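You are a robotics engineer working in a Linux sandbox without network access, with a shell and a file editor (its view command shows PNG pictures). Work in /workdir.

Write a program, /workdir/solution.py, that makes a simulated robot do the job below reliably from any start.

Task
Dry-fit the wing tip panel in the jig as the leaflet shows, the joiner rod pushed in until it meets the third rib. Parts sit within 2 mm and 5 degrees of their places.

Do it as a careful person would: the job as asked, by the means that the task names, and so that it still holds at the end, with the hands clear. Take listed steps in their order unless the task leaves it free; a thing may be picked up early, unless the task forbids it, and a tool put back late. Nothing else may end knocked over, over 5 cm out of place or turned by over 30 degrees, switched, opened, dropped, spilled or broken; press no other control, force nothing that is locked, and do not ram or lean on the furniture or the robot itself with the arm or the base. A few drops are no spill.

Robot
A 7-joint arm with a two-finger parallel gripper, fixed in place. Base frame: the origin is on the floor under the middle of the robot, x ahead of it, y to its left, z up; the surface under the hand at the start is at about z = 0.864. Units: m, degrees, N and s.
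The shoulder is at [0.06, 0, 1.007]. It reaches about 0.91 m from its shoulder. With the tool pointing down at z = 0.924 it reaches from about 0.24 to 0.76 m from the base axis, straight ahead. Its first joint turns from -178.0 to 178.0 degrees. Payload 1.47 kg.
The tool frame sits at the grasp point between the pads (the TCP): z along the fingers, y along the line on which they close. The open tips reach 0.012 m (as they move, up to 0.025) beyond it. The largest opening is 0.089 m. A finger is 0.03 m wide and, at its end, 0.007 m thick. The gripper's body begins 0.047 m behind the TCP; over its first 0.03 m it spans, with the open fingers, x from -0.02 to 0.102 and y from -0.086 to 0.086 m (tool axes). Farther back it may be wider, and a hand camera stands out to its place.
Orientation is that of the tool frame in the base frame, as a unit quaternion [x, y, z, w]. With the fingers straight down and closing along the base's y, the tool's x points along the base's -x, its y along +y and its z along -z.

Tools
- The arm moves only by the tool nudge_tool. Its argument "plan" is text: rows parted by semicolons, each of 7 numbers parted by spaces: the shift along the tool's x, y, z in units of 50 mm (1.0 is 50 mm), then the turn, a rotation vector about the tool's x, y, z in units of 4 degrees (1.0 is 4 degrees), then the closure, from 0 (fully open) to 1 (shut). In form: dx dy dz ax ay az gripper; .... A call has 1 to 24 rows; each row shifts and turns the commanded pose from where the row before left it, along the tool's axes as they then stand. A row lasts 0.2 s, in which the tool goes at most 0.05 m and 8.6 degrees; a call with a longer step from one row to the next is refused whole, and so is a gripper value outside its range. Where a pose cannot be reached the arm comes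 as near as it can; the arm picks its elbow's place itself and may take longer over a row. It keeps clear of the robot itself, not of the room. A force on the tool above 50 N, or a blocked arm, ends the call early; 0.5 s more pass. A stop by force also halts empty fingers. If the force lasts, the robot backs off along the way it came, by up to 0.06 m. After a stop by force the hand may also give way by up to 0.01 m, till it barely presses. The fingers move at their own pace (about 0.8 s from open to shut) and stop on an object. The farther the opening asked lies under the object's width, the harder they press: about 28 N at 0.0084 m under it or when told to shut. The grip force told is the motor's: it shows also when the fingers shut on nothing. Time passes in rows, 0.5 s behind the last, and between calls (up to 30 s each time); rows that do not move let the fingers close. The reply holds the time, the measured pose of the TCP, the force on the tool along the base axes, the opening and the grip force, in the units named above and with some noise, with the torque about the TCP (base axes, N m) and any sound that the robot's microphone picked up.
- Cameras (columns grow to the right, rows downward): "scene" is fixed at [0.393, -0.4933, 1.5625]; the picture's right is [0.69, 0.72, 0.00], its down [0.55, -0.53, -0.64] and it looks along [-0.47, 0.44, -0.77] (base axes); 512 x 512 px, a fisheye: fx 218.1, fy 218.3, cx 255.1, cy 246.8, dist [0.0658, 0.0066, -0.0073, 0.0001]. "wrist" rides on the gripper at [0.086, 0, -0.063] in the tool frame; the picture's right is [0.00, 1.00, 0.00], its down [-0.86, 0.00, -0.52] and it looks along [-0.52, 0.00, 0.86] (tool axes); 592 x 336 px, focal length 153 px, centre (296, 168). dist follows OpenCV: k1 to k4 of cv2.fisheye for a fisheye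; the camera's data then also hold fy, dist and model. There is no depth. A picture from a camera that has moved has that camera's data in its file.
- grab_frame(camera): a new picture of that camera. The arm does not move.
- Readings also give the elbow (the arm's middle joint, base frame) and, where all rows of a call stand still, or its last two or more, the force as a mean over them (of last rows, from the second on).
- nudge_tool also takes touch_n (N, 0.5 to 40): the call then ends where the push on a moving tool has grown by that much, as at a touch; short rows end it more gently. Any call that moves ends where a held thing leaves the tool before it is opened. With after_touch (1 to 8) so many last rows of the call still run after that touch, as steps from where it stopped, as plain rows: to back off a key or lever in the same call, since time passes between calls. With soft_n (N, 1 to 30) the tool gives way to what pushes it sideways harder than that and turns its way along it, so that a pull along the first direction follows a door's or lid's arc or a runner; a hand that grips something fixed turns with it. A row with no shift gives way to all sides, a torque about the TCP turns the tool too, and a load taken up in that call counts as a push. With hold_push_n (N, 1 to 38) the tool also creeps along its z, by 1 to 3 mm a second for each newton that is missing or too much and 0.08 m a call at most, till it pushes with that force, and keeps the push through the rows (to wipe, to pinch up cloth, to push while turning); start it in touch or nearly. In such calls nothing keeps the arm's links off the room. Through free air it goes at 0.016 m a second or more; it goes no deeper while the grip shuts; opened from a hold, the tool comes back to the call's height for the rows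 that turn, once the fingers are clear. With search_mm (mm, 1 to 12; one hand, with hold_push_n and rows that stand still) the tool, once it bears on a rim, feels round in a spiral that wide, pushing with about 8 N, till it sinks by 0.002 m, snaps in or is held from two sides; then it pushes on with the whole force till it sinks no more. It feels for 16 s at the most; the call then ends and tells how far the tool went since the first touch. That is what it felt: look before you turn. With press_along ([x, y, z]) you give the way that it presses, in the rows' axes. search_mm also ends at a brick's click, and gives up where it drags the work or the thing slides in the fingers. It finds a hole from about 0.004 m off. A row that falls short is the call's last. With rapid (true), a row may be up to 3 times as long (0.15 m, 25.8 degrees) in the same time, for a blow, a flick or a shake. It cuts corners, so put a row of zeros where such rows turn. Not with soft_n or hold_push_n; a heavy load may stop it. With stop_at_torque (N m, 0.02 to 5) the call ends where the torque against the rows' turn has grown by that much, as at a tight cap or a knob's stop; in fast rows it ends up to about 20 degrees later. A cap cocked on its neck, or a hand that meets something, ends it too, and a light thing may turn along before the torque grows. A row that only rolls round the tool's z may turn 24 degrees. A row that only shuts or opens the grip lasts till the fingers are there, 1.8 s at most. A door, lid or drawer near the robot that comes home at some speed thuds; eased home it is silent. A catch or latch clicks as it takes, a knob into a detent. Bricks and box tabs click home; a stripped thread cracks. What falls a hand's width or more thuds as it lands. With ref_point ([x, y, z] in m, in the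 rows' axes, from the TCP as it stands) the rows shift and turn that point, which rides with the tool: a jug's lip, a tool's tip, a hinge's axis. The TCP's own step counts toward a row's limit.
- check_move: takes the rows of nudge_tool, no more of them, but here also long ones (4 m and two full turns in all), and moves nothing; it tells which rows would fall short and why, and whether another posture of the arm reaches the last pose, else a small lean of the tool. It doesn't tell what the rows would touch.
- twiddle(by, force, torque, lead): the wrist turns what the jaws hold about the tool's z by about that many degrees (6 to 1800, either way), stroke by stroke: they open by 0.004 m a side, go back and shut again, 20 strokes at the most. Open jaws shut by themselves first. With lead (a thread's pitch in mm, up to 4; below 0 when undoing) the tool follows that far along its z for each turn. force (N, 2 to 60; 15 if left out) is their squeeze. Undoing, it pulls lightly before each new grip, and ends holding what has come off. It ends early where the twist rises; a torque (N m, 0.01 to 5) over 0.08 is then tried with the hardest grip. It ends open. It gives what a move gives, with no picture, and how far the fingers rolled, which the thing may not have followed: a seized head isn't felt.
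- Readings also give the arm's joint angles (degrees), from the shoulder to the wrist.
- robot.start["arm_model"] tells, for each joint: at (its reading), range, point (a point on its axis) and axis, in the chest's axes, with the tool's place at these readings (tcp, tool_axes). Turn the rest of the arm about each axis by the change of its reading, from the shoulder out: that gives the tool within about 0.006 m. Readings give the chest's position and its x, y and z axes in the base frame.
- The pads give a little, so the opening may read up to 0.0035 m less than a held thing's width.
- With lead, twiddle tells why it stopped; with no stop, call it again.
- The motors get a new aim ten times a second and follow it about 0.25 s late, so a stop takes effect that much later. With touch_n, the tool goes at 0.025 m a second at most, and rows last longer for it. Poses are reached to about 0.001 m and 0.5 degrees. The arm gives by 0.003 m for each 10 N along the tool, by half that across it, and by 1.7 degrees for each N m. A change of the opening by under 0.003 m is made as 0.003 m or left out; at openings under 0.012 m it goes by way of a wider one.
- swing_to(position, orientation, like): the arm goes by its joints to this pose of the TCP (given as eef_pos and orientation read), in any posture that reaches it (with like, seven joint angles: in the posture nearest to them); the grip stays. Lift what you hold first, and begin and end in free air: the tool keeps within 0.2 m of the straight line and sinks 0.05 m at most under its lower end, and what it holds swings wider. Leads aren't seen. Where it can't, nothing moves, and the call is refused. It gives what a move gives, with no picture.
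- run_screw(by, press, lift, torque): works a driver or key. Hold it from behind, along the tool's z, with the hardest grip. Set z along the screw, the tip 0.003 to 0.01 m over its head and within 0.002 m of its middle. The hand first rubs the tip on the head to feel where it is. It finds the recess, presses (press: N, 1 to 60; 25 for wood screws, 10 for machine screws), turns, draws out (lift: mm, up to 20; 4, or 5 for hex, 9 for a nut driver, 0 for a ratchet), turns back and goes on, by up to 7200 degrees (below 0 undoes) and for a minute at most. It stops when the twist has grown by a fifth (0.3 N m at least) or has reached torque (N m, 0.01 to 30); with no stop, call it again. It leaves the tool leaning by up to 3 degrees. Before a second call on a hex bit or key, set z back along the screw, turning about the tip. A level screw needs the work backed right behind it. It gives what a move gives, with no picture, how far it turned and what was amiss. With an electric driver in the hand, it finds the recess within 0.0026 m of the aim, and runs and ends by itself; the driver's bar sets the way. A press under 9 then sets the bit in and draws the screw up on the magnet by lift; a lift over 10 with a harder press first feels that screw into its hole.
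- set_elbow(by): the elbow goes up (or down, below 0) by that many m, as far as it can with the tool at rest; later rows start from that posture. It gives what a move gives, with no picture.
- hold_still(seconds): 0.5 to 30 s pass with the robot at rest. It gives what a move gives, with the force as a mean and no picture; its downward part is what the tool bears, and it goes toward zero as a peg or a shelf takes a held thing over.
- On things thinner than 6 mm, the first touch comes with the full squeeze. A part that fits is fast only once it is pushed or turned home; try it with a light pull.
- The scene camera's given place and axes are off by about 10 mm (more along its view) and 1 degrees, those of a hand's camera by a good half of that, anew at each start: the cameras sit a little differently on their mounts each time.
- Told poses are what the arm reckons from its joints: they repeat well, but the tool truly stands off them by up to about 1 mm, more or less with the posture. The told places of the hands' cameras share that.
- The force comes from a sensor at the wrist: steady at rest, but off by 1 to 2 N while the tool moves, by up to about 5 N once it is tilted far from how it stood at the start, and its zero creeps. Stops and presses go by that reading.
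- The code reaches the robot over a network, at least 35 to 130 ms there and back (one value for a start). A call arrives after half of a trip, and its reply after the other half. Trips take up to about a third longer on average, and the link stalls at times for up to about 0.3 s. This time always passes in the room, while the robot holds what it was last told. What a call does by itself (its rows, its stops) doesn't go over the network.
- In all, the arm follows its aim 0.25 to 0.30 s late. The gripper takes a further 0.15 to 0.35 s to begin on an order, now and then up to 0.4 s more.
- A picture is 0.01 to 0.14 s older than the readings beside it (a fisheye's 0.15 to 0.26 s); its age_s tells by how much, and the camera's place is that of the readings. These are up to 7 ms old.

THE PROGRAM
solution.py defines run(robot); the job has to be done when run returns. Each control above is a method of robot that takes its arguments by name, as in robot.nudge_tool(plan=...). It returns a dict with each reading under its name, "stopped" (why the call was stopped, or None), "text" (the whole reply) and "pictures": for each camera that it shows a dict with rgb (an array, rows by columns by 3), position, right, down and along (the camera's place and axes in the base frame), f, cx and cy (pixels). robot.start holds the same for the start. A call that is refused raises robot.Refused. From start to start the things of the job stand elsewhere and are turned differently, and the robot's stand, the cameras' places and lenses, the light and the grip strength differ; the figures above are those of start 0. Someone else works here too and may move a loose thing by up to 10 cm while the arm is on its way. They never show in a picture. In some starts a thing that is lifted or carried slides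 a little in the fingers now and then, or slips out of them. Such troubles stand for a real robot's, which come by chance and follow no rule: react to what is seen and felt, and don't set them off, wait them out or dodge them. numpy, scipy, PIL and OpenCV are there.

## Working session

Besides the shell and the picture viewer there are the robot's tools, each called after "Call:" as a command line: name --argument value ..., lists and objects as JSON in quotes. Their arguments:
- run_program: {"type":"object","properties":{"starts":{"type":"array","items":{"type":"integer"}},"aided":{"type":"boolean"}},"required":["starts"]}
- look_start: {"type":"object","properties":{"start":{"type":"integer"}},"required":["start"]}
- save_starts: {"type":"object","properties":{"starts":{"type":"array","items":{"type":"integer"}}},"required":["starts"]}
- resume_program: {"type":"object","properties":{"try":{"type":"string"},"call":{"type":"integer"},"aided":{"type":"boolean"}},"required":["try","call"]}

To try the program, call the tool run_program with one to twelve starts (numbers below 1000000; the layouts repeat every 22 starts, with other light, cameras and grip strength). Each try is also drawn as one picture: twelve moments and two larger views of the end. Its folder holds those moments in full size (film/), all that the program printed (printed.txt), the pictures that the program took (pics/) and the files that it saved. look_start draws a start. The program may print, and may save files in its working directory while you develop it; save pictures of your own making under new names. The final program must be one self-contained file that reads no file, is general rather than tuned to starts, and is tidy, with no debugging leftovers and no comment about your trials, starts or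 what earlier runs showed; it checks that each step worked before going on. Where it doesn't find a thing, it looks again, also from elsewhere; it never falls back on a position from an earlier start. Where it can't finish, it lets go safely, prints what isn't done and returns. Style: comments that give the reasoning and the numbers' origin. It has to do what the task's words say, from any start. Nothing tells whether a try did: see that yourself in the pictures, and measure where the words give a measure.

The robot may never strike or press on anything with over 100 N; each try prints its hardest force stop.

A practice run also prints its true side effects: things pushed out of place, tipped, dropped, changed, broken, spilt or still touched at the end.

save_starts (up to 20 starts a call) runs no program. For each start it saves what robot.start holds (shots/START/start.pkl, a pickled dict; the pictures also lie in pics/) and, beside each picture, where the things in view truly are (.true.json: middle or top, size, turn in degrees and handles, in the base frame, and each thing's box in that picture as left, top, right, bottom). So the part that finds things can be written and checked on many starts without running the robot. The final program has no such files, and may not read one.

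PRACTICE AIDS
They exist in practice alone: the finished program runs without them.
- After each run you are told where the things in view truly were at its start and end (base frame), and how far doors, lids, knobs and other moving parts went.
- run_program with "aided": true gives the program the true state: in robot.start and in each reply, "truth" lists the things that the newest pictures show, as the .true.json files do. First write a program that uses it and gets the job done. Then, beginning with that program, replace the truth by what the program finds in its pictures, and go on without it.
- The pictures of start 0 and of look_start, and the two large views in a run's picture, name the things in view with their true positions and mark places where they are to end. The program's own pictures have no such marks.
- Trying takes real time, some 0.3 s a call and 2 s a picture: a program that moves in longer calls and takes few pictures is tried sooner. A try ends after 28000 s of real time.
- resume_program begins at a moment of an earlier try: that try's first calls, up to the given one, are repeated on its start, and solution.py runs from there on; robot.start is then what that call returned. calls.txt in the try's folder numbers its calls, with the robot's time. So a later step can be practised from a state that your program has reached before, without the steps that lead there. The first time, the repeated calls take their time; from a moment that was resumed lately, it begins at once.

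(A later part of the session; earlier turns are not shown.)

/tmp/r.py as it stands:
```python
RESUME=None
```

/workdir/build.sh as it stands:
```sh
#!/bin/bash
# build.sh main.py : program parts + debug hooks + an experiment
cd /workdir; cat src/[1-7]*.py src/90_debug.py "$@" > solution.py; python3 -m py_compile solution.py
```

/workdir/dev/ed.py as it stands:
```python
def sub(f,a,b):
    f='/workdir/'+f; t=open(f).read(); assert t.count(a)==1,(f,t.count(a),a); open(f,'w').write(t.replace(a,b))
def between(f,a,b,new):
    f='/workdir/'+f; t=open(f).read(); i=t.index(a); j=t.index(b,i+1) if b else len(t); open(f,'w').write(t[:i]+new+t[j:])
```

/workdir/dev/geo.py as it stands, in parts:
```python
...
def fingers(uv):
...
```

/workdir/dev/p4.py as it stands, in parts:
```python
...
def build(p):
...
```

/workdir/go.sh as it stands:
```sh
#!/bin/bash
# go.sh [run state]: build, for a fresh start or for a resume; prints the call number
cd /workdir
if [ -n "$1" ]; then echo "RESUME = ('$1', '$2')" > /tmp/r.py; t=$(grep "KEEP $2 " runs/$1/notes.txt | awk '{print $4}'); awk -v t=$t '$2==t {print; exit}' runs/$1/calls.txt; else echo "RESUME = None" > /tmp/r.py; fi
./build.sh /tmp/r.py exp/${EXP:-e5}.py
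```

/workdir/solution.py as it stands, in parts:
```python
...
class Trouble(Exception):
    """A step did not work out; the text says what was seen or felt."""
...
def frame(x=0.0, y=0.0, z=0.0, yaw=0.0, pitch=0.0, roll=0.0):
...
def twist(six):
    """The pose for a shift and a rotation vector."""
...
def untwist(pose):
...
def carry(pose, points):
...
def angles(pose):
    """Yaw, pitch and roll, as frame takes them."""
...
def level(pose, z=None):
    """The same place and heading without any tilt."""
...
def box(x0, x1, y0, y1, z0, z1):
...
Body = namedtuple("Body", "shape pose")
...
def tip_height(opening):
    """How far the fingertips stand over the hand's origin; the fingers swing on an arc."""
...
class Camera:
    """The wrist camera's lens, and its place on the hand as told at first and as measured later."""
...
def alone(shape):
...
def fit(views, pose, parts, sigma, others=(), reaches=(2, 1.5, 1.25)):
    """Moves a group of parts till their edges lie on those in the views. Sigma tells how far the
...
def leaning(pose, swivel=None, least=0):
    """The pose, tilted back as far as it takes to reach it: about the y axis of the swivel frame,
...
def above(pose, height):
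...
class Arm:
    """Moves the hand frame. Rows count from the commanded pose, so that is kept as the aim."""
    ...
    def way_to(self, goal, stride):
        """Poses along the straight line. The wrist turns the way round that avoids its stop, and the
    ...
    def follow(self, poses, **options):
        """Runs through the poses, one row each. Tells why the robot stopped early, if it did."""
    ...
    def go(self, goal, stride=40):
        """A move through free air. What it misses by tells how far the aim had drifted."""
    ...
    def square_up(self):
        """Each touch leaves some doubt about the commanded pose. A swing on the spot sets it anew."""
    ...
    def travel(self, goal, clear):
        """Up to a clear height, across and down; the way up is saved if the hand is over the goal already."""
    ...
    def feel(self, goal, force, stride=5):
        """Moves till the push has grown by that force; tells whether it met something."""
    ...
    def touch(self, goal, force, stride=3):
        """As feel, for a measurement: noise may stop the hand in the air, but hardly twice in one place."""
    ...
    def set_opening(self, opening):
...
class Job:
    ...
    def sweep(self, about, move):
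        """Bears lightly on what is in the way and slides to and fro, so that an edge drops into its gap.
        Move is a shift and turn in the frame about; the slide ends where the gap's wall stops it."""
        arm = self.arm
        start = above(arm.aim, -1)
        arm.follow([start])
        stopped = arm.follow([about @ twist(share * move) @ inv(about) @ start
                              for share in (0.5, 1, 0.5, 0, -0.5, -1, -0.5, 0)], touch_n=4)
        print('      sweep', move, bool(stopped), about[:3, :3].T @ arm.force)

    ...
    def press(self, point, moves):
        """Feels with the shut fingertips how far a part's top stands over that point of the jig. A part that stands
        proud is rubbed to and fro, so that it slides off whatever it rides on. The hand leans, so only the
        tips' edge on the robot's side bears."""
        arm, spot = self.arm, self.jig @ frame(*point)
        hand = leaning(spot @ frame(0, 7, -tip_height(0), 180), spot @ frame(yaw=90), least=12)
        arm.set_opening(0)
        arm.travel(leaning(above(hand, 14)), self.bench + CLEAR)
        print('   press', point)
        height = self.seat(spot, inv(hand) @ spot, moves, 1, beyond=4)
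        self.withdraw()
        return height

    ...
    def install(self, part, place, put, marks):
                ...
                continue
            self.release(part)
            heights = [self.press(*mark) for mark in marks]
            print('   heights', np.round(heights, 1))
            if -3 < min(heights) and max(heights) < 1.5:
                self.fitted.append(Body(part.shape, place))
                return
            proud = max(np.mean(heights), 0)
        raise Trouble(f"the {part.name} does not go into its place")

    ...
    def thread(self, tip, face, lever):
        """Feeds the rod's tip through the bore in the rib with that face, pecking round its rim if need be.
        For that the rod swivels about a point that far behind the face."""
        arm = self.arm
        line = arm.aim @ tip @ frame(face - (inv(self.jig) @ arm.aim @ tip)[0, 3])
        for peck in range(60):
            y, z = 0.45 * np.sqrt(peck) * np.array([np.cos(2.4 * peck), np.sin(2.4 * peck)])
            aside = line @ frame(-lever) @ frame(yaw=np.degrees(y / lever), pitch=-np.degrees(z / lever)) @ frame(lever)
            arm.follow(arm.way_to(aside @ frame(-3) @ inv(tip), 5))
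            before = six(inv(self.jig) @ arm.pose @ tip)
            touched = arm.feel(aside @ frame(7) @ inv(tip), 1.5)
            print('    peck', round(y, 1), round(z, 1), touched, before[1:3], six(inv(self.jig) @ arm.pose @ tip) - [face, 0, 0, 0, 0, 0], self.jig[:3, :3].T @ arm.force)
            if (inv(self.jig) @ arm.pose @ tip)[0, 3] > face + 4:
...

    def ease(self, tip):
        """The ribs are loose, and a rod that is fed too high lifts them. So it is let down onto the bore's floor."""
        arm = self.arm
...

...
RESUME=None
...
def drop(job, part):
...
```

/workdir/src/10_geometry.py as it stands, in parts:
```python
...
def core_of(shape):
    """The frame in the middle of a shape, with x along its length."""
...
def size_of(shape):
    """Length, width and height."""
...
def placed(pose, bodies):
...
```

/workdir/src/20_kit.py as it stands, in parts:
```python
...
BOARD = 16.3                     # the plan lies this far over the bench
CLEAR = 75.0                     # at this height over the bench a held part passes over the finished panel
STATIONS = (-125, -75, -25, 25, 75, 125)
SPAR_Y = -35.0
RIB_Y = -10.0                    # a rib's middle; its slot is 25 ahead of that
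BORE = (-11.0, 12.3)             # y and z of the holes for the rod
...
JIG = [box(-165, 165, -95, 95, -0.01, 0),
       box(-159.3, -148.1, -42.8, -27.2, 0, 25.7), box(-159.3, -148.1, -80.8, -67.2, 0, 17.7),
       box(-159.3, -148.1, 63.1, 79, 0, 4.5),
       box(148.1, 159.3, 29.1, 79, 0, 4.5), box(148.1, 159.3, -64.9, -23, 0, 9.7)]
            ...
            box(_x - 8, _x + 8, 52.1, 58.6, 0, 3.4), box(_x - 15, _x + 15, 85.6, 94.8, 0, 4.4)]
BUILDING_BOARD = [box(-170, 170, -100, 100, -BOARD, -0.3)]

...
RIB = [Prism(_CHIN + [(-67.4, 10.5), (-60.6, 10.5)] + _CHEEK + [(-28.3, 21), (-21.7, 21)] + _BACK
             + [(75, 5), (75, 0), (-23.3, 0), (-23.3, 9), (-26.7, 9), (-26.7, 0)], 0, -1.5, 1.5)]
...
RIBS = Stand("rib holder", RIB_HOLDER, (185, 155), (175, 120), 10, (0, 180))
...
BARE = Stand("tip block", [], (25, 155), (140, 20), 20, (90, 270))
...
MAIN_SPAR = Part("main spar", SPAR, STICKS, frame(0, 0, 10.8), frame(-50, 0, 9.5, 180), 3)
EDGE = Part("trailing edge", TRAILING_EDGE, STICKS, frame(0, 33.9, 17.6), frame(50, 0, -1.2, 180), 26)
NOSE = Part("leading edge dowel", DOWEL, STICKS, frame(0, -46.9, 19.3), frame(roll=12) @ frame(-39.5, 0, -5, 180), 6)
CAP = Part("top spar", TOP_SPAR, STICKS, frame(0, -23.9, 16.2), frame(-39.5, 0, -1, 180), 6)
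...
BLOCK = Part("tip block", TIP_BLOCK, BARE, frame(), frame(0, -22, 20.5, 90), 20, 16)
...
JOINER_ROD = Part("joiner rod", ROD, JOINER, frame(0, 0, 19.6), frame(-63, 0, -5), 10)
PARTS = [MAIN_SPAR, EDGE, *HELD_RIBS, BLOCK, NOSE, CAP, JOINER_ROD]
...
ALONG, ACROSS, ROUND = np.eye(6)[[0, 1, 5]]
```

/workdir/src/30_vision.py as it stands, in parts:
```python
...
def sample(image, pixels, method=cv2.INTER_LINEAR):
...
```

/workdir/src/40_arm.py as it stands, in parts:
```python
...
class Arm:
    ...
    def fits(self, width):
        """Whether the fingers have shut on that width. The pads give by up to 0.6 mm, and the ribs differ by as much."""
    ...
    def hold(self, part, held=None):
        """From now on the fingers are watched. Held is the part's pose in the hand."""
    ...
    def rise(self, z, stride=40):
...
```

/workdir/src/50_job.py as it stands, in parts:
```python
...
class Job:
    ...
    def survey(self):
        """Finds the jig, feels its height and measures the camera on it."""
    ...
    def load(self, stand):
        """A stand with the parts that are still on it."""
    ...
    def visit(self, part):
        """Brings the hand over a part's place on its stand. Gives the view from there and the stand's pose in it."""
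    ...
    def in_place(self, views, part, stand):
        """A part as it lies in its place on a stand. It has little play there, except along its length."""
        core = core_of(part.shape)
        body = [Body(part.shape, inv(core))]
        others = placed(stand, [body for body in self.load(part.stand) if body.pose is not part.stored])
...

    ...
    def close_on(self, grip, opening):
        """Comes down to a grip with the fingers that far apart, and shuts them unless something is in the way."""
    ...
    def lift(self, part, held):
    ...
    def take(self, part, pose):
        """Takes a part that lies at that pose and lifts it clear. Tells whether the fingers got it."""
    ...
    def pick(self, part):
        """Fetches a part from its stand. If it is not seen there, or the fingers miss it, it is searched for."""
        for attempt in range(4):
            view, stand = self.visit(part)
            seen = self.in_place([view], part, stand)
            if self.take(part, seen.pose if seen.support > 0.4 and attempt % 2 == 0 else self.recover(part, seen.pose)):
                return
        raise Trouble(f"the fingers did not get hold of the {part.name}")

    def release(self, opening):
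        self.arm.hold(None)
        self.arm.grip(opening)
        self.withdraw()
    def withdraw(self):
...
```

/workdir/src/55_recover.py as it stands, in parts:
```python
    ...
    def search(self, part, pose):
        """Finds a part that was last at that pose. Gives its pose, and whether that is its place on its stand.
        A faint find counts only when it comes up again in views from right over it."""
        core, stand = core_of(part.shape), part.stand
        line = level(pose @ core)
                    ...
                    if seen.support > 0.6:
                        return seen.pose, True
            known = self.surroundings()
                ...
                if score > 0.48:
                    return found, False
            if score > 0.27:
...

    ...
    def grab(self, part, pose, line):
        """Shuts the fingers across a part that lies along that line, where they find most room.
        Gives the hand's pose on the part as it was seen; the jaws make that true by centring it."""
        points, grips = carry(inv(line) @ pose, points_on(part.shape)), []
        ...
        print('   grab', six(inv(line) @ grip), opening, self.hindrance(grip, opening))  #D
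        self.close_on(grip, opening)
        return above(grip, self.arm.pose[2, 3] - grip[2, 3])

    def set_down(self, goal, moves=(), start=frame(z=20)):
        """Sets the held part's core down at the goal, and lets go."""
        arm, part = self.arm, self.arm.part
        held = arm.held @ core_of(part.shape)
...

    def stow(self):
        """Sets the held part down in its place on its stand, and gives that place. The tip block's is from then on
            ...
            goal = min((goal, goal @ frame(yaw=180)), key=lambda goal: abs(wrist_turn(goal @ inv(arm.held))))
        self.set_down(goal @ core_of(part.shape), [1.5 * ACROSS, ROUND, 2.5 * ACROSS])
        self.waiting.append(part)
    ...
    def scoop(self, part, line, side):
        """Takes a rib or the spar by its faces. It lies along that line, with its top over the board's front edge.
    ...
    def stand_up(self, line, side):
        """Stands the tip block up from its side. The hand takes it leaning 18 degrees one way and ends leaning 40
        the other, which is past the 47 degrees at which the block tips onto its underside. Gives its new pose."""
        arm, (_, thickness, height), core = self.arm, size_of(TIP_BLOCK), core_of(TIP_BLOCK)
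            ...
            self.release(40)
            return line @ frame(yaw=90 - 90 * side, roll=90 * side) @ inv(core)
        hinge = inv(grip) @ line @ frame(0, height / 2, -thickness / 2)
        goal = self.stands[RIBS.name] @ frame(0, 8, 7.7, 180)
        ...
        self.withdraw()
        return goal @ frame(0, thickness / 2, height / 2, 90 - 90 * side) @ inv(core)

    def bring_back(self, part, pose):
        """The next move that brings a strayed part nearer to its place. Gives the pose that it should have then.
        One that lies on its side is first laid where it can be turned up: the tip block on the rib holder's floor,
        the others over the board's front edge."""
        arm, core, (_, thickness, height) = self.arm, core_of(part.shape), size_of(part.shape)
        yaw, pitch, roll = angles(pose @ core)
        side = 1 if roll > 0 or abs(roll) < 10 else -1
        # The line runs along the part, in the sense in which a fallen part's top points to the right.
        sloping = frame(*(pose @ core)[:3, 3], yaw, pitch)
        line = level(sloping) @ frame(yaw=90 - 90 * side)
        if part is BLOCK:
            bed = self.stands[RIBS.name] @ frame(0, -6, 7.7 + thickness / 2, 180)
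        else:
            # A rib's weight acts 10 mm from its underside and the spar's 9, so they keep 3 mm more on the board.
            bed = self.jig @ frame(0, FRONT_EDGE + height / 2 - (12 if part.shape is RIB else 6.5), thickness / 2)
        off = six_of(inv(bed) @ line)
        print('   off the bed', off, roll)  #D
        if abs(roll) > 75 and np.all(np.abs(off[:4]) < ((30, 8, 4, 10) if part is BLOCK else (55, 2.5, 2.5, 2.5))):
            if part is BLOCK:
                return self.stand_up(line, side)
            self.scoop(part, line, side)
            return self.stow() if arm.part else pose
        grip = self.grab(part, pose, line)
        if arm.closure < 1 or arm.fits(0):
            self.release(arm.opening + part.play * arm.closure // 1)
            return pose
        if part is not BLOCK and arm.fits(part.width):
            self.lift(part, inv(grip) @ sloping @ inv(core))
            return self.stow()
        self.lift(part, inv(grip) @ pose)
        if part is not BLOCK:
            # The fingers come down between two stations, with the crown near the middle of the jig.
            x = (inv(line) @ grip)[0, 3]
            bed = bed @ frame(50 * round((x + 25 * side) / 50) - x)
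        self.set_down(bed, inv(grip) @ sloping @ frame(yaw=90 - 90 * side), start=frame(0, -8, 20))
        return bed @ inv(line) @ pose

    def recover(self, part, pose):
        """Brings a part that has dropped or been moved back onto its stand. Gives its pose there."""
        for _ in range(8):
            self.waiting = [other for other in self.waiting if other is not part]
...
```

```bash
cd /workdir; python3 - <<'E'
exec(open('dev/ed.py').read())
f='src/55_recover.py'
sub('src/20_kit.py','BUILDING_BOARD = [box(-170, 170, -100, 100, -BOARD, -0.3)]','BUILDING_BOARD = [box(-170, 170, FRONT_EDGE, 100, -BOARD, -0.3)]')
sub('src/20_kit.py','CLEAR = 75.0 ','FRONT_EDGE = -100.0              # of the board under the plan\nCLEAR = 75.0 ')
sub(f,'''Gives its pose, and whether that is its place on its stand.
        A faint find''','''A faint find''')
sub(f,'''A faint find counts only when it comes up again in views from right over it."""''','''A faint find counts only when it comes up again in views
        from right over it."""''')
sub(f,'return seen.pose, True','return seen.pose')
t=open(f).read().replace('return found, False','return found'); open(f,'w').write(t)
sub(f,'''        self.close_on(grip, opening)
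        return above(grip, self.arm.pose[2, 3] - grip[2, 3])
''','''        self.close_on(grip, opening)
        if self.arm.closure < 1 or self.arm.fits(0):
            self.release(opening)
            return None
        return above(grip, self.arm.pose[2, 3] - grip[2, 3])
''')
sub(f,'''the jaws make that true by centring it."""''','''the jaws make that true by centring it. None is a miss."""''')
between(f,'    def set_down(','    def stow(','''    def set_down(self, goal, held, moves=(), slant=0):
        """Brings the frame that the hand holds down to the goal, from that far in front of it, and lets go."""
        arm = self.arm
        arm.travel(goal @ frame(0, -slant, 20) @ inv(held), self.bench + CLEAR)
        if slant:
            arm.feel(above(goal, 1) @ inv(held), 2, 3)
        self.seat(goal, held, moves, 3, beyond=5)
        self.release(arm.opening + 9)

''')
sub(f,"        self.set_down(goal @ core_of(part.shape), [1.5 * ACROSS, ROUND, 2.5 * ACROSS])","        core = core_of(part.shape)\n        self.set_down(goal @ core, arm.held @ core, [1.5 * ACROSS, ROUND, 2.5 * ACROSS])")
sub(f,''' at which the block tips onto its underside. Gives its new pose."""''',''' at which the block tips onto its underside."""''')
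sub(f,"            return line @ frame(yaw=90 - 90 * side, roll=90 * side) @ inv(core)\n","            return\n")
sub(f,"        return goal @ frame(0, thickness / 2, height / 2, 90 - 90 * side) @ inv(core)\n","")
between(f,'    def bring_back(',None,'''    def bring_back(self, part, pose):
        """The next move that brings a strayed part nearer to its place. Tells about where it lies then.
        One that is on its side is first laid on a bed where it can be turned up: the tip block on the rib holder's
        floor, the others over the board's front edge."""
        arm, core, (_, thickness, height) = self.arm, core_of(part.shape), size_of(part.shape)
        yaw, pitch, roll = angles(pose @ core)
        upright = frame(*(pose @ core)[:3, 3], yaw, pitch)
        # The line runs along the part, in the sense that has a fallen part's top on its right.
        side = 1 if roll > 0 else -1
        line = upright @ frame(yaw=90 - 90 * side)
        if part is BLOCK:
            bed, within = self.stands[RIBS.name] @ frame(0, -6, 7.7 + thickness / 2, 180), (30, 8, 4, 10)
        else:
            # A rib's weight acts 10 mm from its underside and the spar's 9; some 3 mm more stay on the board.
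            y = FRONT_EDGE + height / 2 - (12 if part.shape is RIB else 6.5)
            bed, within = self.jig @ frame(25 * side, y, thickness / 2), (30, 2.5, 2.5, 2.5)
        print('   off the bed', six(inv(bed) @ line), roll)  #D
        if abs(roll) > 75 and np.all(np.abs(untwist(inv(bed) @ line)[[0, 1, 2, 5]]) < within):
            if part is BLOCK:
                self.stand_up(level(line), side)
            else:
                self.scoop(part, level(line), side)
            return self.stow() if arm.part else pose
        grip = self.grab(part, pose, level(line))
        if grip is None:
            return pose
        if part is not BLOCK and arm.fits(part.width):
            self.lift(part, inv(grip) @ upright @ inv(core))
            return self.stow()
        self.lift(part, inv(grip) @ pose)
        if part is not BLOCK:
            # The fingers have to come down between two stations.
            x = (inv(self.jig) @ bed @ inv(line) @ grip)[0, 3]
            bed = bed @ frame(50 * round(x / 50) - x)
        self.set_down(bed, inv(grip) @ line, slant=8)
        return bed @ inv(line) @ pose

    def recover(self, part, pose):
        """Brings a part that has dropped or been moved back onto its stand. Gives its pose there."""
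        core, length = core_of(part.shape), size_of(part.shape)[0]
        for _ in range(8):
            self.waiting = [other for other in self.waiting if other is not part]
            pose = self.search(part, pose)
            if part is BLOCK:
                self.stands[BARE.name] = level(pose)
            ends = carry(inv(self.stands[part.stand.name] @ part.stored @ core) @ pose @ core, np.outer((1, -1), (length / 2, 0, 0)))
            if pose[2, 2] > 0.97 and np.all(np.abs(ends) < (length / 2 + 11, 2.5, 2.5)):
                self.waiting.append(part)
                return level(pose)
            try:
                pose = self.bring_back(part, pose)
            except Dropped as drop:
                pose = drop.pose
        raise Trouble(f"the {part.name} could not be brought back")
''')
sub('src/50_job.py','''            view, stand = self.visit(part)
            seen''','''            try:
                view, stand = self.visit(part)
            except Trouble:
                if part is BLOCK:
                    raise
                # The stand may not have been recognised because the part is gone from it.
                self.waiting = [other for other in self.waiting if other is not part]
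                view, stand = self.visit(part)
            seen''')
E
cat > src/60_fit.py <<'E'

    # ------------------------------------------------------------ setting parts into the jig

    def present(self, place, height):
        """Holds the part over its place and measures how it lies in the hand. Gives the view from there and the jig
        as that view has it: the arm's small errors change with its posture, and cancel within one picture."""
        arm, shape = self.arm, self.arm.part.shape
        arm.travel(leaning(above(self.jig @ place, height) @ inv(arm.held)), self.bench + CLEAR)
        view = arm.look()
        seen = fit([view], view.hand, [Body(shape, arm.held)], (1, 0.4, 0.4, 0.3, 0.4, 0.3))
        arm.held = inv(view.hand) @ seen.pose @ arm.held
        others = [Body(shape, view.hand @ arm.held), *placed(self.jig, self.fitted)]
        jig = fit([view], self.jig, alone(JIG), (1, 1, 0.5, 0.1, 0.1, 0.3), others).pose
        print('   in hand', untwist(inv(view.hand) @ seen.pose), seen.support, arm.opening, 'jig', untwist(inv(self.jig) @ jig))  #D
        return view, level(jig, self.jig[2, 3])

    def sweep(self, about, move):
        """Bears lightly on what is in the way and slides to and fro, so that an edge drops into its gap.
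        Move is a shift and turn in the frame about; the slide ends where the gap's wall stops it."""
        arm = self.arm
        start = above(arm.aim, -1)
        arm.follow([start])
        arm.follow([about @ twist(share * move) @ inv(about) @ start for share in (0.5, 1, 0.5, 0, -0.5, -1, -0.5, 0)], touch_n=4)
        print('      sweep', move, bool(arm.reply['stopped']), about[:3, :3].T @ arm.force)  #D

    def seat(self, goal, held, moves, within, probe=(0, 0, 0), tilt=frame(), beyond=2):
        """Lowers a frame that the hand holds to its goal. Where it stops short, it is swept by one of the moves
        after the other, till the probe point is within that height of its place. Gives the height that is left."""
        arm = self.arm
        for move in (*moves, None):
            arm.feel(goal @ level(inv(goal) @ arm.aim @ held, -beyond) @ tilt @ inv(held), 2, 3)
            height = carry(inv(goal) @ arm.pose @ held, probe)[2] - probe[2]
            print('    down', bool(arm.reply['stopped']), round(height, 1), untwist(inv(goal) @ arm.pose @ held), goal[:3, :3].T @ arm.force)  #D
            if height < within or move is None:
                return height
            self.sweep(goal, move)

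    def press(self, point, moves):
        """Feels with the shut fingertips how far a part's top stands over that point of the jig. A part that stands
        proud is rubbed to and fro, so that it slides off whatever it rides on. The hand leans, so only the
        tips' edge on the robot's side bears."""
        arm, spot = self.arm, self.jig @ frame(*point)
        hand = leaning(spot @ frame(0, 7, -tip_height(0), 180), spot @ frame(yaw=90), least=12)
        arm.set_opening(0)
        arm.travel(leaning(above(hand, 14)), self.bench + CLEAR)
        print('   press', point)  #D
        height = self.seat(spot, inv(hand) @ spot, moves, 1, beyond=4)
        self.withdraw()
        return height

    # Each put_ method brings the held part to its place and tells whether it went in far enough to be let go.

    def put_spar(self, place):
        arm = self.arm
        goal = self.present(place, 30)[1] @ place
        # The root post is taller than the stop at the tip, so the spar can be run up to it first.
        arm.go(goal @ frame(3, 0, 30) @ inv(arm.held))
        arm.feel(goal @ frame(3, 0, 17) @ inv(arm.held), 2)
        arm.feel(goal @ frame(-4, 0, 17) @ inv(arm.held), 1.5)
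        print('    post', untwist(inv(goal) @ arm.pose @ arm.held))  #D
        arm.follow([goal @ frame((inv(goal) @ arm.pose @ arm.held)[0, 3] + 0.6, 0, 17) @ inv(arm.held)])
        return self.seat(goal, arm.held, [2 * ALONG, 2 * ACROSS, 3 * ALONG, 3 * ACROSS], 3) < 5.5

    def put_edge(self, place):
        arm = self.arm
        # Front edge first: tilted like that it comes down behind the front guides with its tail still high.
        tilt = frame(0, -11.5, 2.2, roll=7) @ frame(0, 13)
        jig = self.present(place @ tilt, 12)[1]
        arm.go(above(jig @ place @ tilt, 10) @ inv(arm.held))
        height = self.seat(jig @ place @ level(tilt), arm.held, [2.5 * ALONG] * 2, 1, tilt=frame(roll=7))
        arm.feel(jig @ frame(0, -5) @ inv(jig) @ arm.aim, 4)
        print('    guides', untwist(inv(jig @ place @ level(tilt)) @ arm.pose @ arm.held), jig[:3, :3].T @ arm.force)  #D
        return height < 8

    def put_rib(self, place):
        arm, station = self.arm, place[0, 3]
        view, jig = self.present(place, 26)
        # Spar and trailing edge have some play, so the rib is aimed at slot and notch as they lie.
        others = [Body(RIB, view.hand @ arm.held), Body(JIG, jig), *placed(jig, self.fitted[2:])]
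        spar, edge = (fit([view], jig @ body.pose, alone(body.shape), (0.6, 0.3, 0.2, 0.2, 0.05, 0.15), others)
                      for body in self.fitted[:2])
        slot, notch = carry(inv(jig) @ spar.pose, [station, 0, 0]), carry(inv(jig) @ edge.pose, [station, -10, 0])
        print('   slot', slot - [station, SPAR_Y, 0], spar.support, 'notch', notch - [station, 62.3, 0], edge.support)  #D
        goal = jig @ frame(*slot[:2], 0, -np.degrees(np.arctan2(*(notch - slot)[:2])))
        held = arm.held @ frame(0, SPAR_Y - RIB_Y)
        # The tail is kept up till the slot is on the spar: dragged to and fro it would tip the trailing edge over.
        raised = frame(roll=2.5)
        arm.go(above(goal, 24) @ raised @ inv(held))
        if self.seat(goal, held, [2 * ACROSS, 2 * ALONG, 3 * ACROSS, 3 * ALONG], 5.5, tilt=raised) >= 5.5:
            return False
        self.seat(goal, held, [1.5 * ROUND, 2.5 * ROUND], 5, probe=(0, 97, 0))
        return True

    def put_block(self, place):
        arm = self.arm
        goal = self.present(frame(2) @ place, 34)[1] @ place @ frame(0, SPAR_Y - RIB_Y)
        held = arm.held @ frame(0, SPAR_Y - RIB_Y)
        # It passes the last rib's crown at a distance, and closes up to it over the spar.
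        arm.go(goal @ frame(2, 0, 34) @ inv(held))
        arm.feel(goal @ frame(2, 0, 23) @ inv(held), 2)
        arm.feel(goal @ frame(0, 0, 21) @ inv(held), 2)
        # One finger comes down on that rib, which leaves the block to slide the rest of the way.
        rest = 27 - inv(held)[2, 3]
        height = self.seat(goal, held, [2 * ACROSS, 1.5 * ALONG, 3 * ACROSS, 1.5 * ROUND, 2.5 * ALONG], rest + 1.2)
        arm.follow([above(arm.aim, 1)])
        return height < 14

    def put_stick(self, place):
        arm = self.arm
        goal = self.present(place, 22)[1] @ place
        arm.go(above(goal, 14) @ inv(arm.held))
        return self.seat(goal, arm.held, [2 * ACROSS, 2.5 * ALONG, ROUND, 3 * ACROSS], 2) < 4

    def thread(self, tip, face, lever):
        """Feeds the rod's tip through the bore in the rib with that face, pecking round its rim if need be.
        For that the rod swivels about a point that far behind the face. Tells whether it got through."""
        arm = self.arm
        line = arm.aim @ tip @ frame(face - (inv(self.jig) @ arm.aim @ tip)[0, 3])
        for peck in range(30):
            y, z = 0.45 * np.sqrt(peck) * np.array([np.cos(2.4 * peck), np.sin(2.4 * peck)])      # a sunflower's spiral
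            aside = line @ frame(-lever) @ frame(yaw=np.degrees(y / lever), pitch=-np.degrees(z / lever)) @ frame(lever)
            arm.follow(arm.way_to(aside @ frame(-3) @ inv(tip), 5))
            arm.feel(aside @ frame(7) @ inv(tip), 1.5)
            print('    peck', round(y, 1), round(z, 1), six(inv(self.jig) @ arm.pose @ tip) - [face, 0, 0, 0, 0, 0], self.jig[:3, :3].T @ arm.force)  #D
            if (inv(self.jig) @ arm.pose @ tip)[0, 3] > face + 4:
                self.ease()
                return True
        return False

    def ease(self):
        """The ribs are loose, and a rod that is fed too high lifts them. So it is let down onto the bore's floor."""
        self.arm.feel(above(self.arm.aim, -3), 1, 1)
        print('    eased', bool(self.arm.reply['stopped']), six(inv(self.jig) @ self.arm.pose), self.jig[:3, :3].T @ self.arm.force)  #D

    def shift_along(self, distance):
        """The aim, moved along the jig toward the tip."""
        return self.jig @ frame(distance) @ inv(self.jig) @ self.arm.aim

    def put_rod(self, place):
        """Feeds the rod through the two bored ribs, as far as the hand can go beside the root post."""
        arm, jig = self.arm, self.jig
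        # The rod is round, so the hand can lean about it to reach the far end of the jig.
        high = jig @ frame(-136, BORE[0], 25)
        tip = inv(leaning(high @ inv(arm.held @ frame(65)), high @ frame(yaw=90))) @ high
        arm.travel(high @ inv(tip), self.bench + CLEAR)
        # The camera cannot tell how high the tip is in the hand; a touch on the plan can.
        touched = arm.touch(above(high, -28) @ inv(tip), 1.2, 2)
        error = (inv(jig) @ arm.pose @ tip)[2, 3] - 5
        print('    plan', touched, error, jig[:3, :3].T @ arm.force)  #D
        if touched and error < 9:
            tip = tip @ frame(z=-error)
            arm.go(jig @ frame(-136, *BORE) @ inv(tip), 5)
            if self.thread(tip, STATIONS[0] - 1.5, 128):
                arm.feel(arm.aim @ tip @ frame(40) @ inv(tip), 3)
                self.ease()
                if self.thread(tip, STATIONS[1] - 1.5, 50):
                    arm.feel(self.shift_along(-180 - (inv(jig) @ arm.pose)[0, 3]), 3)
                    print('    fed', six(inv(jig) @ arm.pose @ tip), jig[:3, :3].T @ arm.force)  #D
                    return True
        arm.follow(arm.way_to(self.shift_along(-136 - (inv(jig) @ arm.pose @ tip)[0, 3]), 3))
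        return False

    def push_rod(self, place):
        """Pushes the rod home with the side of the shut fingers. Gives how far its end stands out beyond its place."""
        arm, end = self.arm, self.jig @ place @ frame(-65)
        pusher = leaning(end @ frame(-52, 4, -6), end @ frame(-52, 0, 0, 90))
        arm.grip(0)
        arm.travel(pusher, self.bench + CLEAR)
        arm.touch(end @ frame(42) @ inv(end) @ pusher, 3, 5)
        # At the touch the finger's side is 14.1 mm from its middle, less what the arm gives.
        proud = -(inv(end) @ arm.pose)[0, 3] - 14.1
        print('    pushed', proud, self.jig[:3, :3].T @ arm.force)  #D
        arm.go(self.shift_along(-12), 10)
        self.withdraw()
        return proud

    # ------------------------------------------------------------ the steps

    def fetch(self, part):
        """If the tip block could not be taken by its crown where it lay, it is set down and taken afresh."""
        self.pick(part)
        if part is BLOCK and norm(untwist(self.arm.held @ BLOCK.grip)) > 4:
            self.stow()
            self.pick(part)

    def insert(self, step):
        """Puts the held part in and lets go. A part that does not go in gets a second try, and is then
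        taken back for a fresh grip: let go too high it would fall over."""
        for _ in range(2):
            if step.put(self, step.place):
                self.release(step.part.width + step.part.play)
                return True
            print('    GAVE UP')  #D
            self.withdraw()
        self.stow()
        return False

    def standing_out(self, step):
        """By how much the part is felt to stand out of its place, at each of its marks. Pressing drives it home."""
        heights = [self.press(*mark) for mark in step.marks] or [self.push_rod(step.place)]
        print('   heights', np.round(heights, 1))  #D
        return np.array(heights)

    def install(self, step):
        """Fetches a part, puts it in and feels whether it is home. One that is not is taken out and put in again."""
        part, place, proud = step.part, self.jig @ step.place, None
        for _ in range(6):
            try:
                if proud is None:
                    self.fetch(part)
                elif min(proud) < -3 or part is JOINER_ROD or not self.take(part, above(place, np.mean(proud))):
                    self.recover(part, place)
                    self.fetch(part)
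                proud = self.standing_out(step) if self.insert(step) else None
            except Dropped as drop:
                print('DROPPED', drop)  #D
                self.withdraw()
                self.recover(part, drop.pose)
                proud = None
            if proud is not None and is_home(proud):
                self.fitted.append(Body(part.shape, step.place))
                return
        raise Trouble(f"the {part.name} does not go into its place")

    def let_go(self):
        """Ends safely: what the hand holds goes back onto its stand, or else is set down where it is."""
        arm = self.arm
        try:
            self.withdraw()
            if arm.part:
                self.stow()
        except (Trouble, arm.robot.Refused):
            if arm.part:
                arm.hold(None)
                arm.feel(above(arm.aim, self.bench - arm.aim[2, 3]), 2)
                self.release(arm.opening + 9)
E
cat > src/70_run.py <<'E'


def is_home(proud):
    """Seated parts read from 1.7 mm low to 0.3 mm high, and what rides on something reads 3 mm or more."""
    return -3 < min(proud) and max(proud) < 1.5


# A step of the leaflet: the part, its place in the jig, how it is put in, and the marks at which it is pressed.
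# A mark is a point on the part's top and the ways to rub it there.
Step = namedtuple("Step", "part place put marks")


def both_ends(y, z, *moves):
    return [((x, y, z), moves) for x in (-100, 100)]


def leaflet(job):
    """The steps in their order. Which rib goes where is told when their turn comes."""
    yield Step(MAIN_SPAR, frame(0, SPAR_Y), Job.put_spar, both_ends(-39.5, 17.4, 2 * ALONG))
    yield Step(EDGE, frame(0, 72.2), Job.put_edge, both_ends(75, 3.7, 2.5 * ACROSS, 2.5 * ALONG))
    for rib, x in zip(job.sort_ribs(), STATIONS):
        yield Step(rib, frame(x, RIB_Y), Job.put_rib, [((x, 45, 11.7), [1.5 * ALONG, 2.5 * ALONG]), ((x, -28, 26.9), [ACROSS])])
    yield Step(BLOCK, frame(137.3, RIB_Y), Job.put_block,
               [((145, -28, 26.9), [2 * ALONG, 2 * ROUND, 2 * ACROSS]), ((145, 45, 11.7), [1.5 * ALONG])])
    yield Step(NOSE, frame(-10.5, -74, 13.5), Job.put_stick, both_ends(-78, 15.6, 2 * ACROSS, 2 * ALONG))
    yield Step(CAP, frame(-10.5, SPAR_Y, 21), Job.put_stick, both_ends(-40, 26.6, 2 * ACROSS, 2 * ALONG))
    yield Step(JOINER_ROD, frame(STATIONS[2] - 1.5 - 65, *BORE), Job.put_rod, [])


def run(robot):
    job, done = Job(robot), []
    try:
        job.survey()
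        for step in leaflet(job):
            job.install(step)
            done.append(step)
        # Feeding the rod may have lifted the root end, so what lies there is pressed down once more.
        for step in done[1:4] + done[-3:-1]:
            if not is_home([job.press(*step.marks[0])]):
                raise Trouble(f"the {step.part.name} has come out of its place")
        print("The panel is dry-fitted, with the joiner rod against the third rib.")
    except (Trouble, robot.Refused) as trouble:
        left = [part.name for part in PARTS if not any(step.part is part for step in done)]
        print(f"Not done: {trouble}. Not fitted: {', '.join(left) or 'nothing'}.")
        try:
            job.let_go()
        except (Trouble, robot.Refused) as trouble:
            print(f"The hand could not be brought clear: {trouble}.")
E
cat > src/90_debug.py <<'E'


# ---------------------------------------------------------------- debug
import pickle, os, time, traceback, builtins, random
np.set_printoptions(precision=2, suppress=True, linewidth=200)
LOG = dict(views=[], calls=[], searches=[])
def six(p): return np.r_[p[:3, 3], angles(p)]
_look = Arm.look
def look(self):
    got = {}; grab = self.robot.grab_frame
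    class R:
        def grab_frame(s, **k): got.update(grab(**k)); return got
    robot, self.robot = self.robot, R()
    try: v = _look(self)
    finally: self.robot = robot
    c = self.camera
    LOG['views'].append(dict(hand=v.hand, opening=self.opening, mount=c.mount, focal=c.focal, centre=c.centre, told=c.told, call=len(LOG['calls']), truth=got.get('truth'), t=got.get('t')))
    v.number = len(LOG['views']) - 1
    return v
Arm.look = look
_note = Arm.note
def note(self, reply):
    _note(self, reply)
    LOG['calls'].append({k: reply.get(k) for k in ('t', 'eef_pos', 'orientation', 'contact_force', 'torque', 'grip_width', 'grasp_force', 'joint angles', 'stopped', 'text', 'truth')})
Arm.note = note
def dump(): pickle.dump(LOG, open('log.pkl', 'wb'))
def state(job):
    return dict(jig=job.jig, bench=job.bench, white=job.white, stands=dict(job.stands), waiting=[p.name for p in job.waiting],
              fitted=[([p.name for p in PARTS if p.shape is b.shape][0], b.pose) for b in job.fitted], mount=job.arm.camera.mount, told=job.arm.camera.told,
              focal=job.arm.camera.focal, centre=job.arm.camera.centre, aim=job.arm.aim, closure=job.arm.closure, extra=getattr(job, 'extra', None))
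def keep(job, name):
    pickle.dump(state(job), open(f'state_{name}.pkl', 'wb')); print('KEEP', name, 't', job.arm.reply['t'])
def restore(robot, path):
    st = pickle.load(open('/workdir/runs/' + path, 'rb')); job = Job.__new__(Job); arm = job.arm = Arm.__new__(Arm)
    arm.robot = robot; arm.hold(None); arm.closure = st['closure']; arm.note(robot.start); arm.aim = st['aim']
    c = arm.camera = Camera.__new__(Camera); c.mount, c.told, c.focal, c.centre = st['mount'], st['told'], st['focal'], st['centre']
    job.jig, job.bench, job.white, job.stands, job.extra = st['jig'], st['bench'], st['white'], st['stands'], st['extra']
    job.waiting = [p for p in PARTS if p.name in st['waiting']]
    job.fitted = [Body([p.shape for p in PARTS if p.name == n][0], pose) for n, pose in st['fitted']]
    arm.square_up(); return job
def quiet():
    out = open('notes.txt', 'w')
    def say(*a): builtins.print(*[round(float(x), 2) if isinstance(x, (float, np.floating)) else x for x in a], file=out, flush=True)
    globals()['print'] = say
_sort = Job.sort_ribs
def sort_ribs(job):
    if not getattr(job, 'extra', None): job.extra = [p.name for p in _sort(job)]; print(job.extra)
    return [[p for p in PARTS if p.name == n][0] for n in job.extra]
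Job.sort_ribs = sort_ribs
_over = Job.look_over
def look_over(job, line):
    LOG['searches'].append(dict(state(job), line=line, first=len(LOG['views']))); print('  look over', six(inv(job.jig) @ line), 't', job.arm.reply['t'], 'search', len(LOG['searches']) - 1)
    return _over(job, line)
Job.look_over = look_over
NAMES = 'spar edge rib1 rib2 rib3 rib4 rib5 rib6 block nose cap rod'.split()
E
cat > exp/e5.py <<'E'
def run(robot):
    quiet()
    job = restore(robot, RESUME[0] + f'/state_{RESUME[1]}.pkl') if RESUME else Job(robot); arm = job.arm
    try:
        if not RESUME: job.survey(); keep(job, 'survey')
        LOG['jig'] = job.jig; done = []; drops(job) if 'drops' in globals() else 0
        for name, step in zip(NAMES, leaflet(job)):
            if len(done) >= len(job.fitted):
                job.install(step); keep(job, name)
            done.append(step)
            if name == globals().get('LAST'): break
        else: print('FINAL', np.round([job.press(*step.marks[0]) for step in done[1:4] + done[-3:-1]], 1))
    except Exception as e: print(traceback.format_exc()); builtins.print(repr(e))
    dump()
E
./go.sh; python3 -m pyflakes solution.py 2>/dev/null | head
```

```text
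(no output)
```

```bash
cd /workdir; python3 - <<'E'
exec(open('dev/ed.py').read())
f='src/60_fit.py'
between(f,"        arm.touch(end @ frame(42)","        arm.go(self.shift_along(-12)",'''        for force in (3, 6):
            arm.touch(end @ frame(42) @ inv(end) @ pusher, force, 5)
            # With the rod against the third rib, the finger's middle reads 14.1 mm from the place of the rod's end.
            proud = -(inv(end) @ arm.pose)[0, 3] - 14.1
            print('    pushed', proud, self.jig[:3, :3].T @ arm.force)  #D
            if proud < 1.2:
                break
''')
sub(f,'''                elif min(proud) < -3 or part is JOINER_ROD or not self.take(''','''                elif part is JOINER_ROD and min(proud) > 0:
                    break                # lifting it would pull the ribs out
                elif min(proud) < -3 or not self.take(''')
E
cat > exp/e8.py <<'E'
def drops(job):
    random.seed(int(job.white.sum() * 1e6))
    todo = list(DROP) if isinstance(DROP, (list, tuple)) else random.sample(NAMES, DROP); print('WILL DROP', todo)
    lift = job.lift
    def bad(part, held):
        name = NAMES[len(job.fitted)]
        if name not in todo: return lift(part, held)
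        todo.remove(name); arm = job.arm; u = random.uniform; arm.hold(part, held)
        arm.go(leaning(above(arm.aim, 25)), 8)
        thin = part.width < 4
        arm.go(leaning(above(arm.aim, u(5, 25)) @ frame(u(-4, 4), u(-6, 6) if thin else u(-2, 2), 0, u(-4, 4), 0, u(-12, 12) * (thin or part is BLOCK))), 8)
        arm.hold(None); arm.grip(part.width + 14); arm.closure = 1; arm.part, arm.held, arm.width = part, held, part.width
        arm.rise(job.bench + CLEAR); arm.grip(0)
    job.lift = bad
E
cat > go.sh <<'E'
#!/bin/bash
# [X='python settings'] go.sh [run state]: build, for a fresh start or for a resume; prints the call number
cd /workdir
if [ -n "$1" ]; then echo "RESUME = ('$1', '$2')" > /tmp/r.py; t=$(grep "KEEP $2 " runs/$1/notes.txt | awk '{print $4}'); awk -v t=$t '$2==t {print; exit}' runs/$1/calls.txt; else echo "RESUME = None" > /tmp/r.py; fi
echo "DROP = []; $X" >> /tmp/r.py
./build.sh /tmp/r.py exp/e8.py exp/e5.py
E
X='DROP=["rib1","rib5","block","nose","rod"]' ./go.sh
```

```text
(no output)
```

Call:
run_program --starts '[38,39]' --aided true

```text
start 38: the program ran to its end; ended at 506 s after 219 calls; force stops 0; side effects: none; picture: runs/029_start38/film.png
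truly, at the start (base frame, m): slotted main spar middle [0.215, 0.401, 0.884], turned -47.0 degrees; notched trailing edge middle [0.24, 0.424, 0.886], turned -47.0 degrees; bored root rib middle [0.485, 0.215, 0.886], turned -48.0 degrees; bored root rib middle [0.429, 0.278, 0.886], turned -48.0 degrees; outer rib middle [0.41, 0.299, 0.886], turned -48.0 degrees; outer rib middle [0.448, 0.257, 0.886], turned -48.0 degrees; outer rib middle [0.466, 0.236, 0.886], turned -48.0 degrees; outer rib middle [0.504, 0.195, 0.886], turned -48.0 degrees; slotted tip block middle [0.039, 0.707, 0.877], turned 90.0 degrees; leading edge dowel middle [0.18, 0.369, 0.883], turned -47.0 degrees; square top spar middle [0.198, 0.384, 0.883], turned -47.0 degrees; rib holder middle [0.455, 0.245, 0.872], turned -48.0 degrees; stick rest middle [0.214, 0.399, 0.873], turned -47.0 degrees
truly, at the end (base frame, m): slotted main spar middle [0.315, 0.498, 0.889], turned -45.0 degrees; notched trailing edge middle [0.39, 0.574, 0.884], turned -45.0 degrees; bored root rib middle [0.483, 0.219, 0.886], turned -47.0 degrees; bored root rib middle [0.282, 0.456, 0.881], turned 169.0 degrees; outer rib middle [0.407, 0.301, 0.886], turned -47.0 degrees; outer rib middle [0.262, 0.441, 0.874], turned -131.0 degrees; outer rib middle [0.464, 0.239, 0.886], turned -47.0 degrees; outer rib middle [0.502, 0.198, 0.886], turned -47.0 degrees; slotted tip block middle [0.039, 0.707, 0.877], turned 90.0 degrees; leading edge dowel middle [0.18, 0.368, 0.883], turned -47.0 degrees; square top spar middle [0.197, 0.384, 0.883], turned -47.0 degrees; stick rest middle [0.213, 0.399, 0.873], turned -47.0 degrees; upper right workbench drawer middle [0.283, 0.47, 0.72], slid to 0.0 (shut 0.0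, open 0.3); rib holder middle [0.453, 0.248, 0.872], turned -47.0 degrees; joiner rest middle [0.02, 0.55, 0.873], turned -43.0 degrees; lower right workbench drawer middle [0.283, 0.47, 0.626], slid to 0.0 (shut 0.0, open 0.3)
truly, parts that move: upper right workbench drawer slides from 0 (shut) to 300 (open) mm: 0 at the start, 0 to 0 on the way, 0 at the end; lower right workbench drawer slides from 0 (shut) to 300 (open) mm: 0 at the start, 0 to 0 on the way, 0 at the end
Trouble('the rib 2 of the holder could not be brought back')

start 39: the program ran to its end; ended at 1389 s after 811 calls; force stops 0; side effects: none; picture: runs/029_start39/film.png
truly, at the start (base frame, m): slotted main spar middle [0.175, 0.431, 0.884], turned -52.0 degrees; notched trailing edge middle [0.202, 0.452, 0.886], turned -52.0 degrees; bored root rib middle [0.522, 0.392, 0.886], turned -44.0 degrees; bored root rib middle [0.462, 0.451, 0.886], turned -44.0 degrees; outer rib middle [0.442, 0.471, 0.886], turned -44.0 degrees; outer rib middle [0.482, 0.432, 0.886], turned -44.0 degrees; outer rib middle [0.502, 0.412, 0.886], turned -44.0 degrees; outer rib middle [0.542, 0.373, 0.886], turned -44.0 degrees; leading edge dowel middle [0.137, 0.402, 0.883], turned -52.0 degrees; square top spar middle [0.156, 0.416, 0.883], turned -52.0 degrees; carbon joiner rod middle [0.02, 0.707, 0.884], turned -63.0 degrees; stick rest middle [0.173, 0.43, 0.873], turned -52.0 degrees; joiner rest middle [0.021, 0.707, 0.873], turned -63.0 degrees; wing panel leaflet middle [0.476, 0.717, 1.179], turned -45.0 degrees; rib holder middle [0.491, 0.42, 0.872], turned -44.0 degrees
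truly, at the end (base frame, m): notched trailing edge middle [0.319, 0.644, 0.884], turned -45.0 degrees; bored root rib middle [0.208, 0.639, 0.893], turned -45.0 degrees; bored root rib middle [0.173, 0.675, 0.893], turned -45.0 degrees; outer rib middle [0.244, 0.604, 0.893], turned -45.0 degrees; outer rib middle [0.279, 0.569, 0.893], turned -45.0 degrees; outer rib middle [0.315, 0.534, 0.893], turned -45.0 degrees; outer rib middle [0.35, 0.499, 0.893], turned -45.0 degrees; slotted tip block middle [0.356, 0.487, 0.893], turned -45.0 degrees; leading edge dowel middle [0.208, 0.549, 0.893], turned -45.0 degrees; square top spar middle [0.236, 0.577, 0.904], turned -45.0 degrees; carbon joiner rod middle [0.196, 0.65, 0.892], turned 135.0 degrees; joiner rest middle [0.022, 0.708, 0.873], turned -65.0 degrees; stick rest middle [0.174, 0.43, 0.873], turned -52.0 degrees; wing panel leaflet middle [0.476, 0.717, 1.179], turned -45.0 degrees; waxed paper carton middle [0.544, 0.573, 0.889], turned -51.0 degrees; rib holder middle [0.491, 0.419, 0.872], turned -44.0 degrees
```

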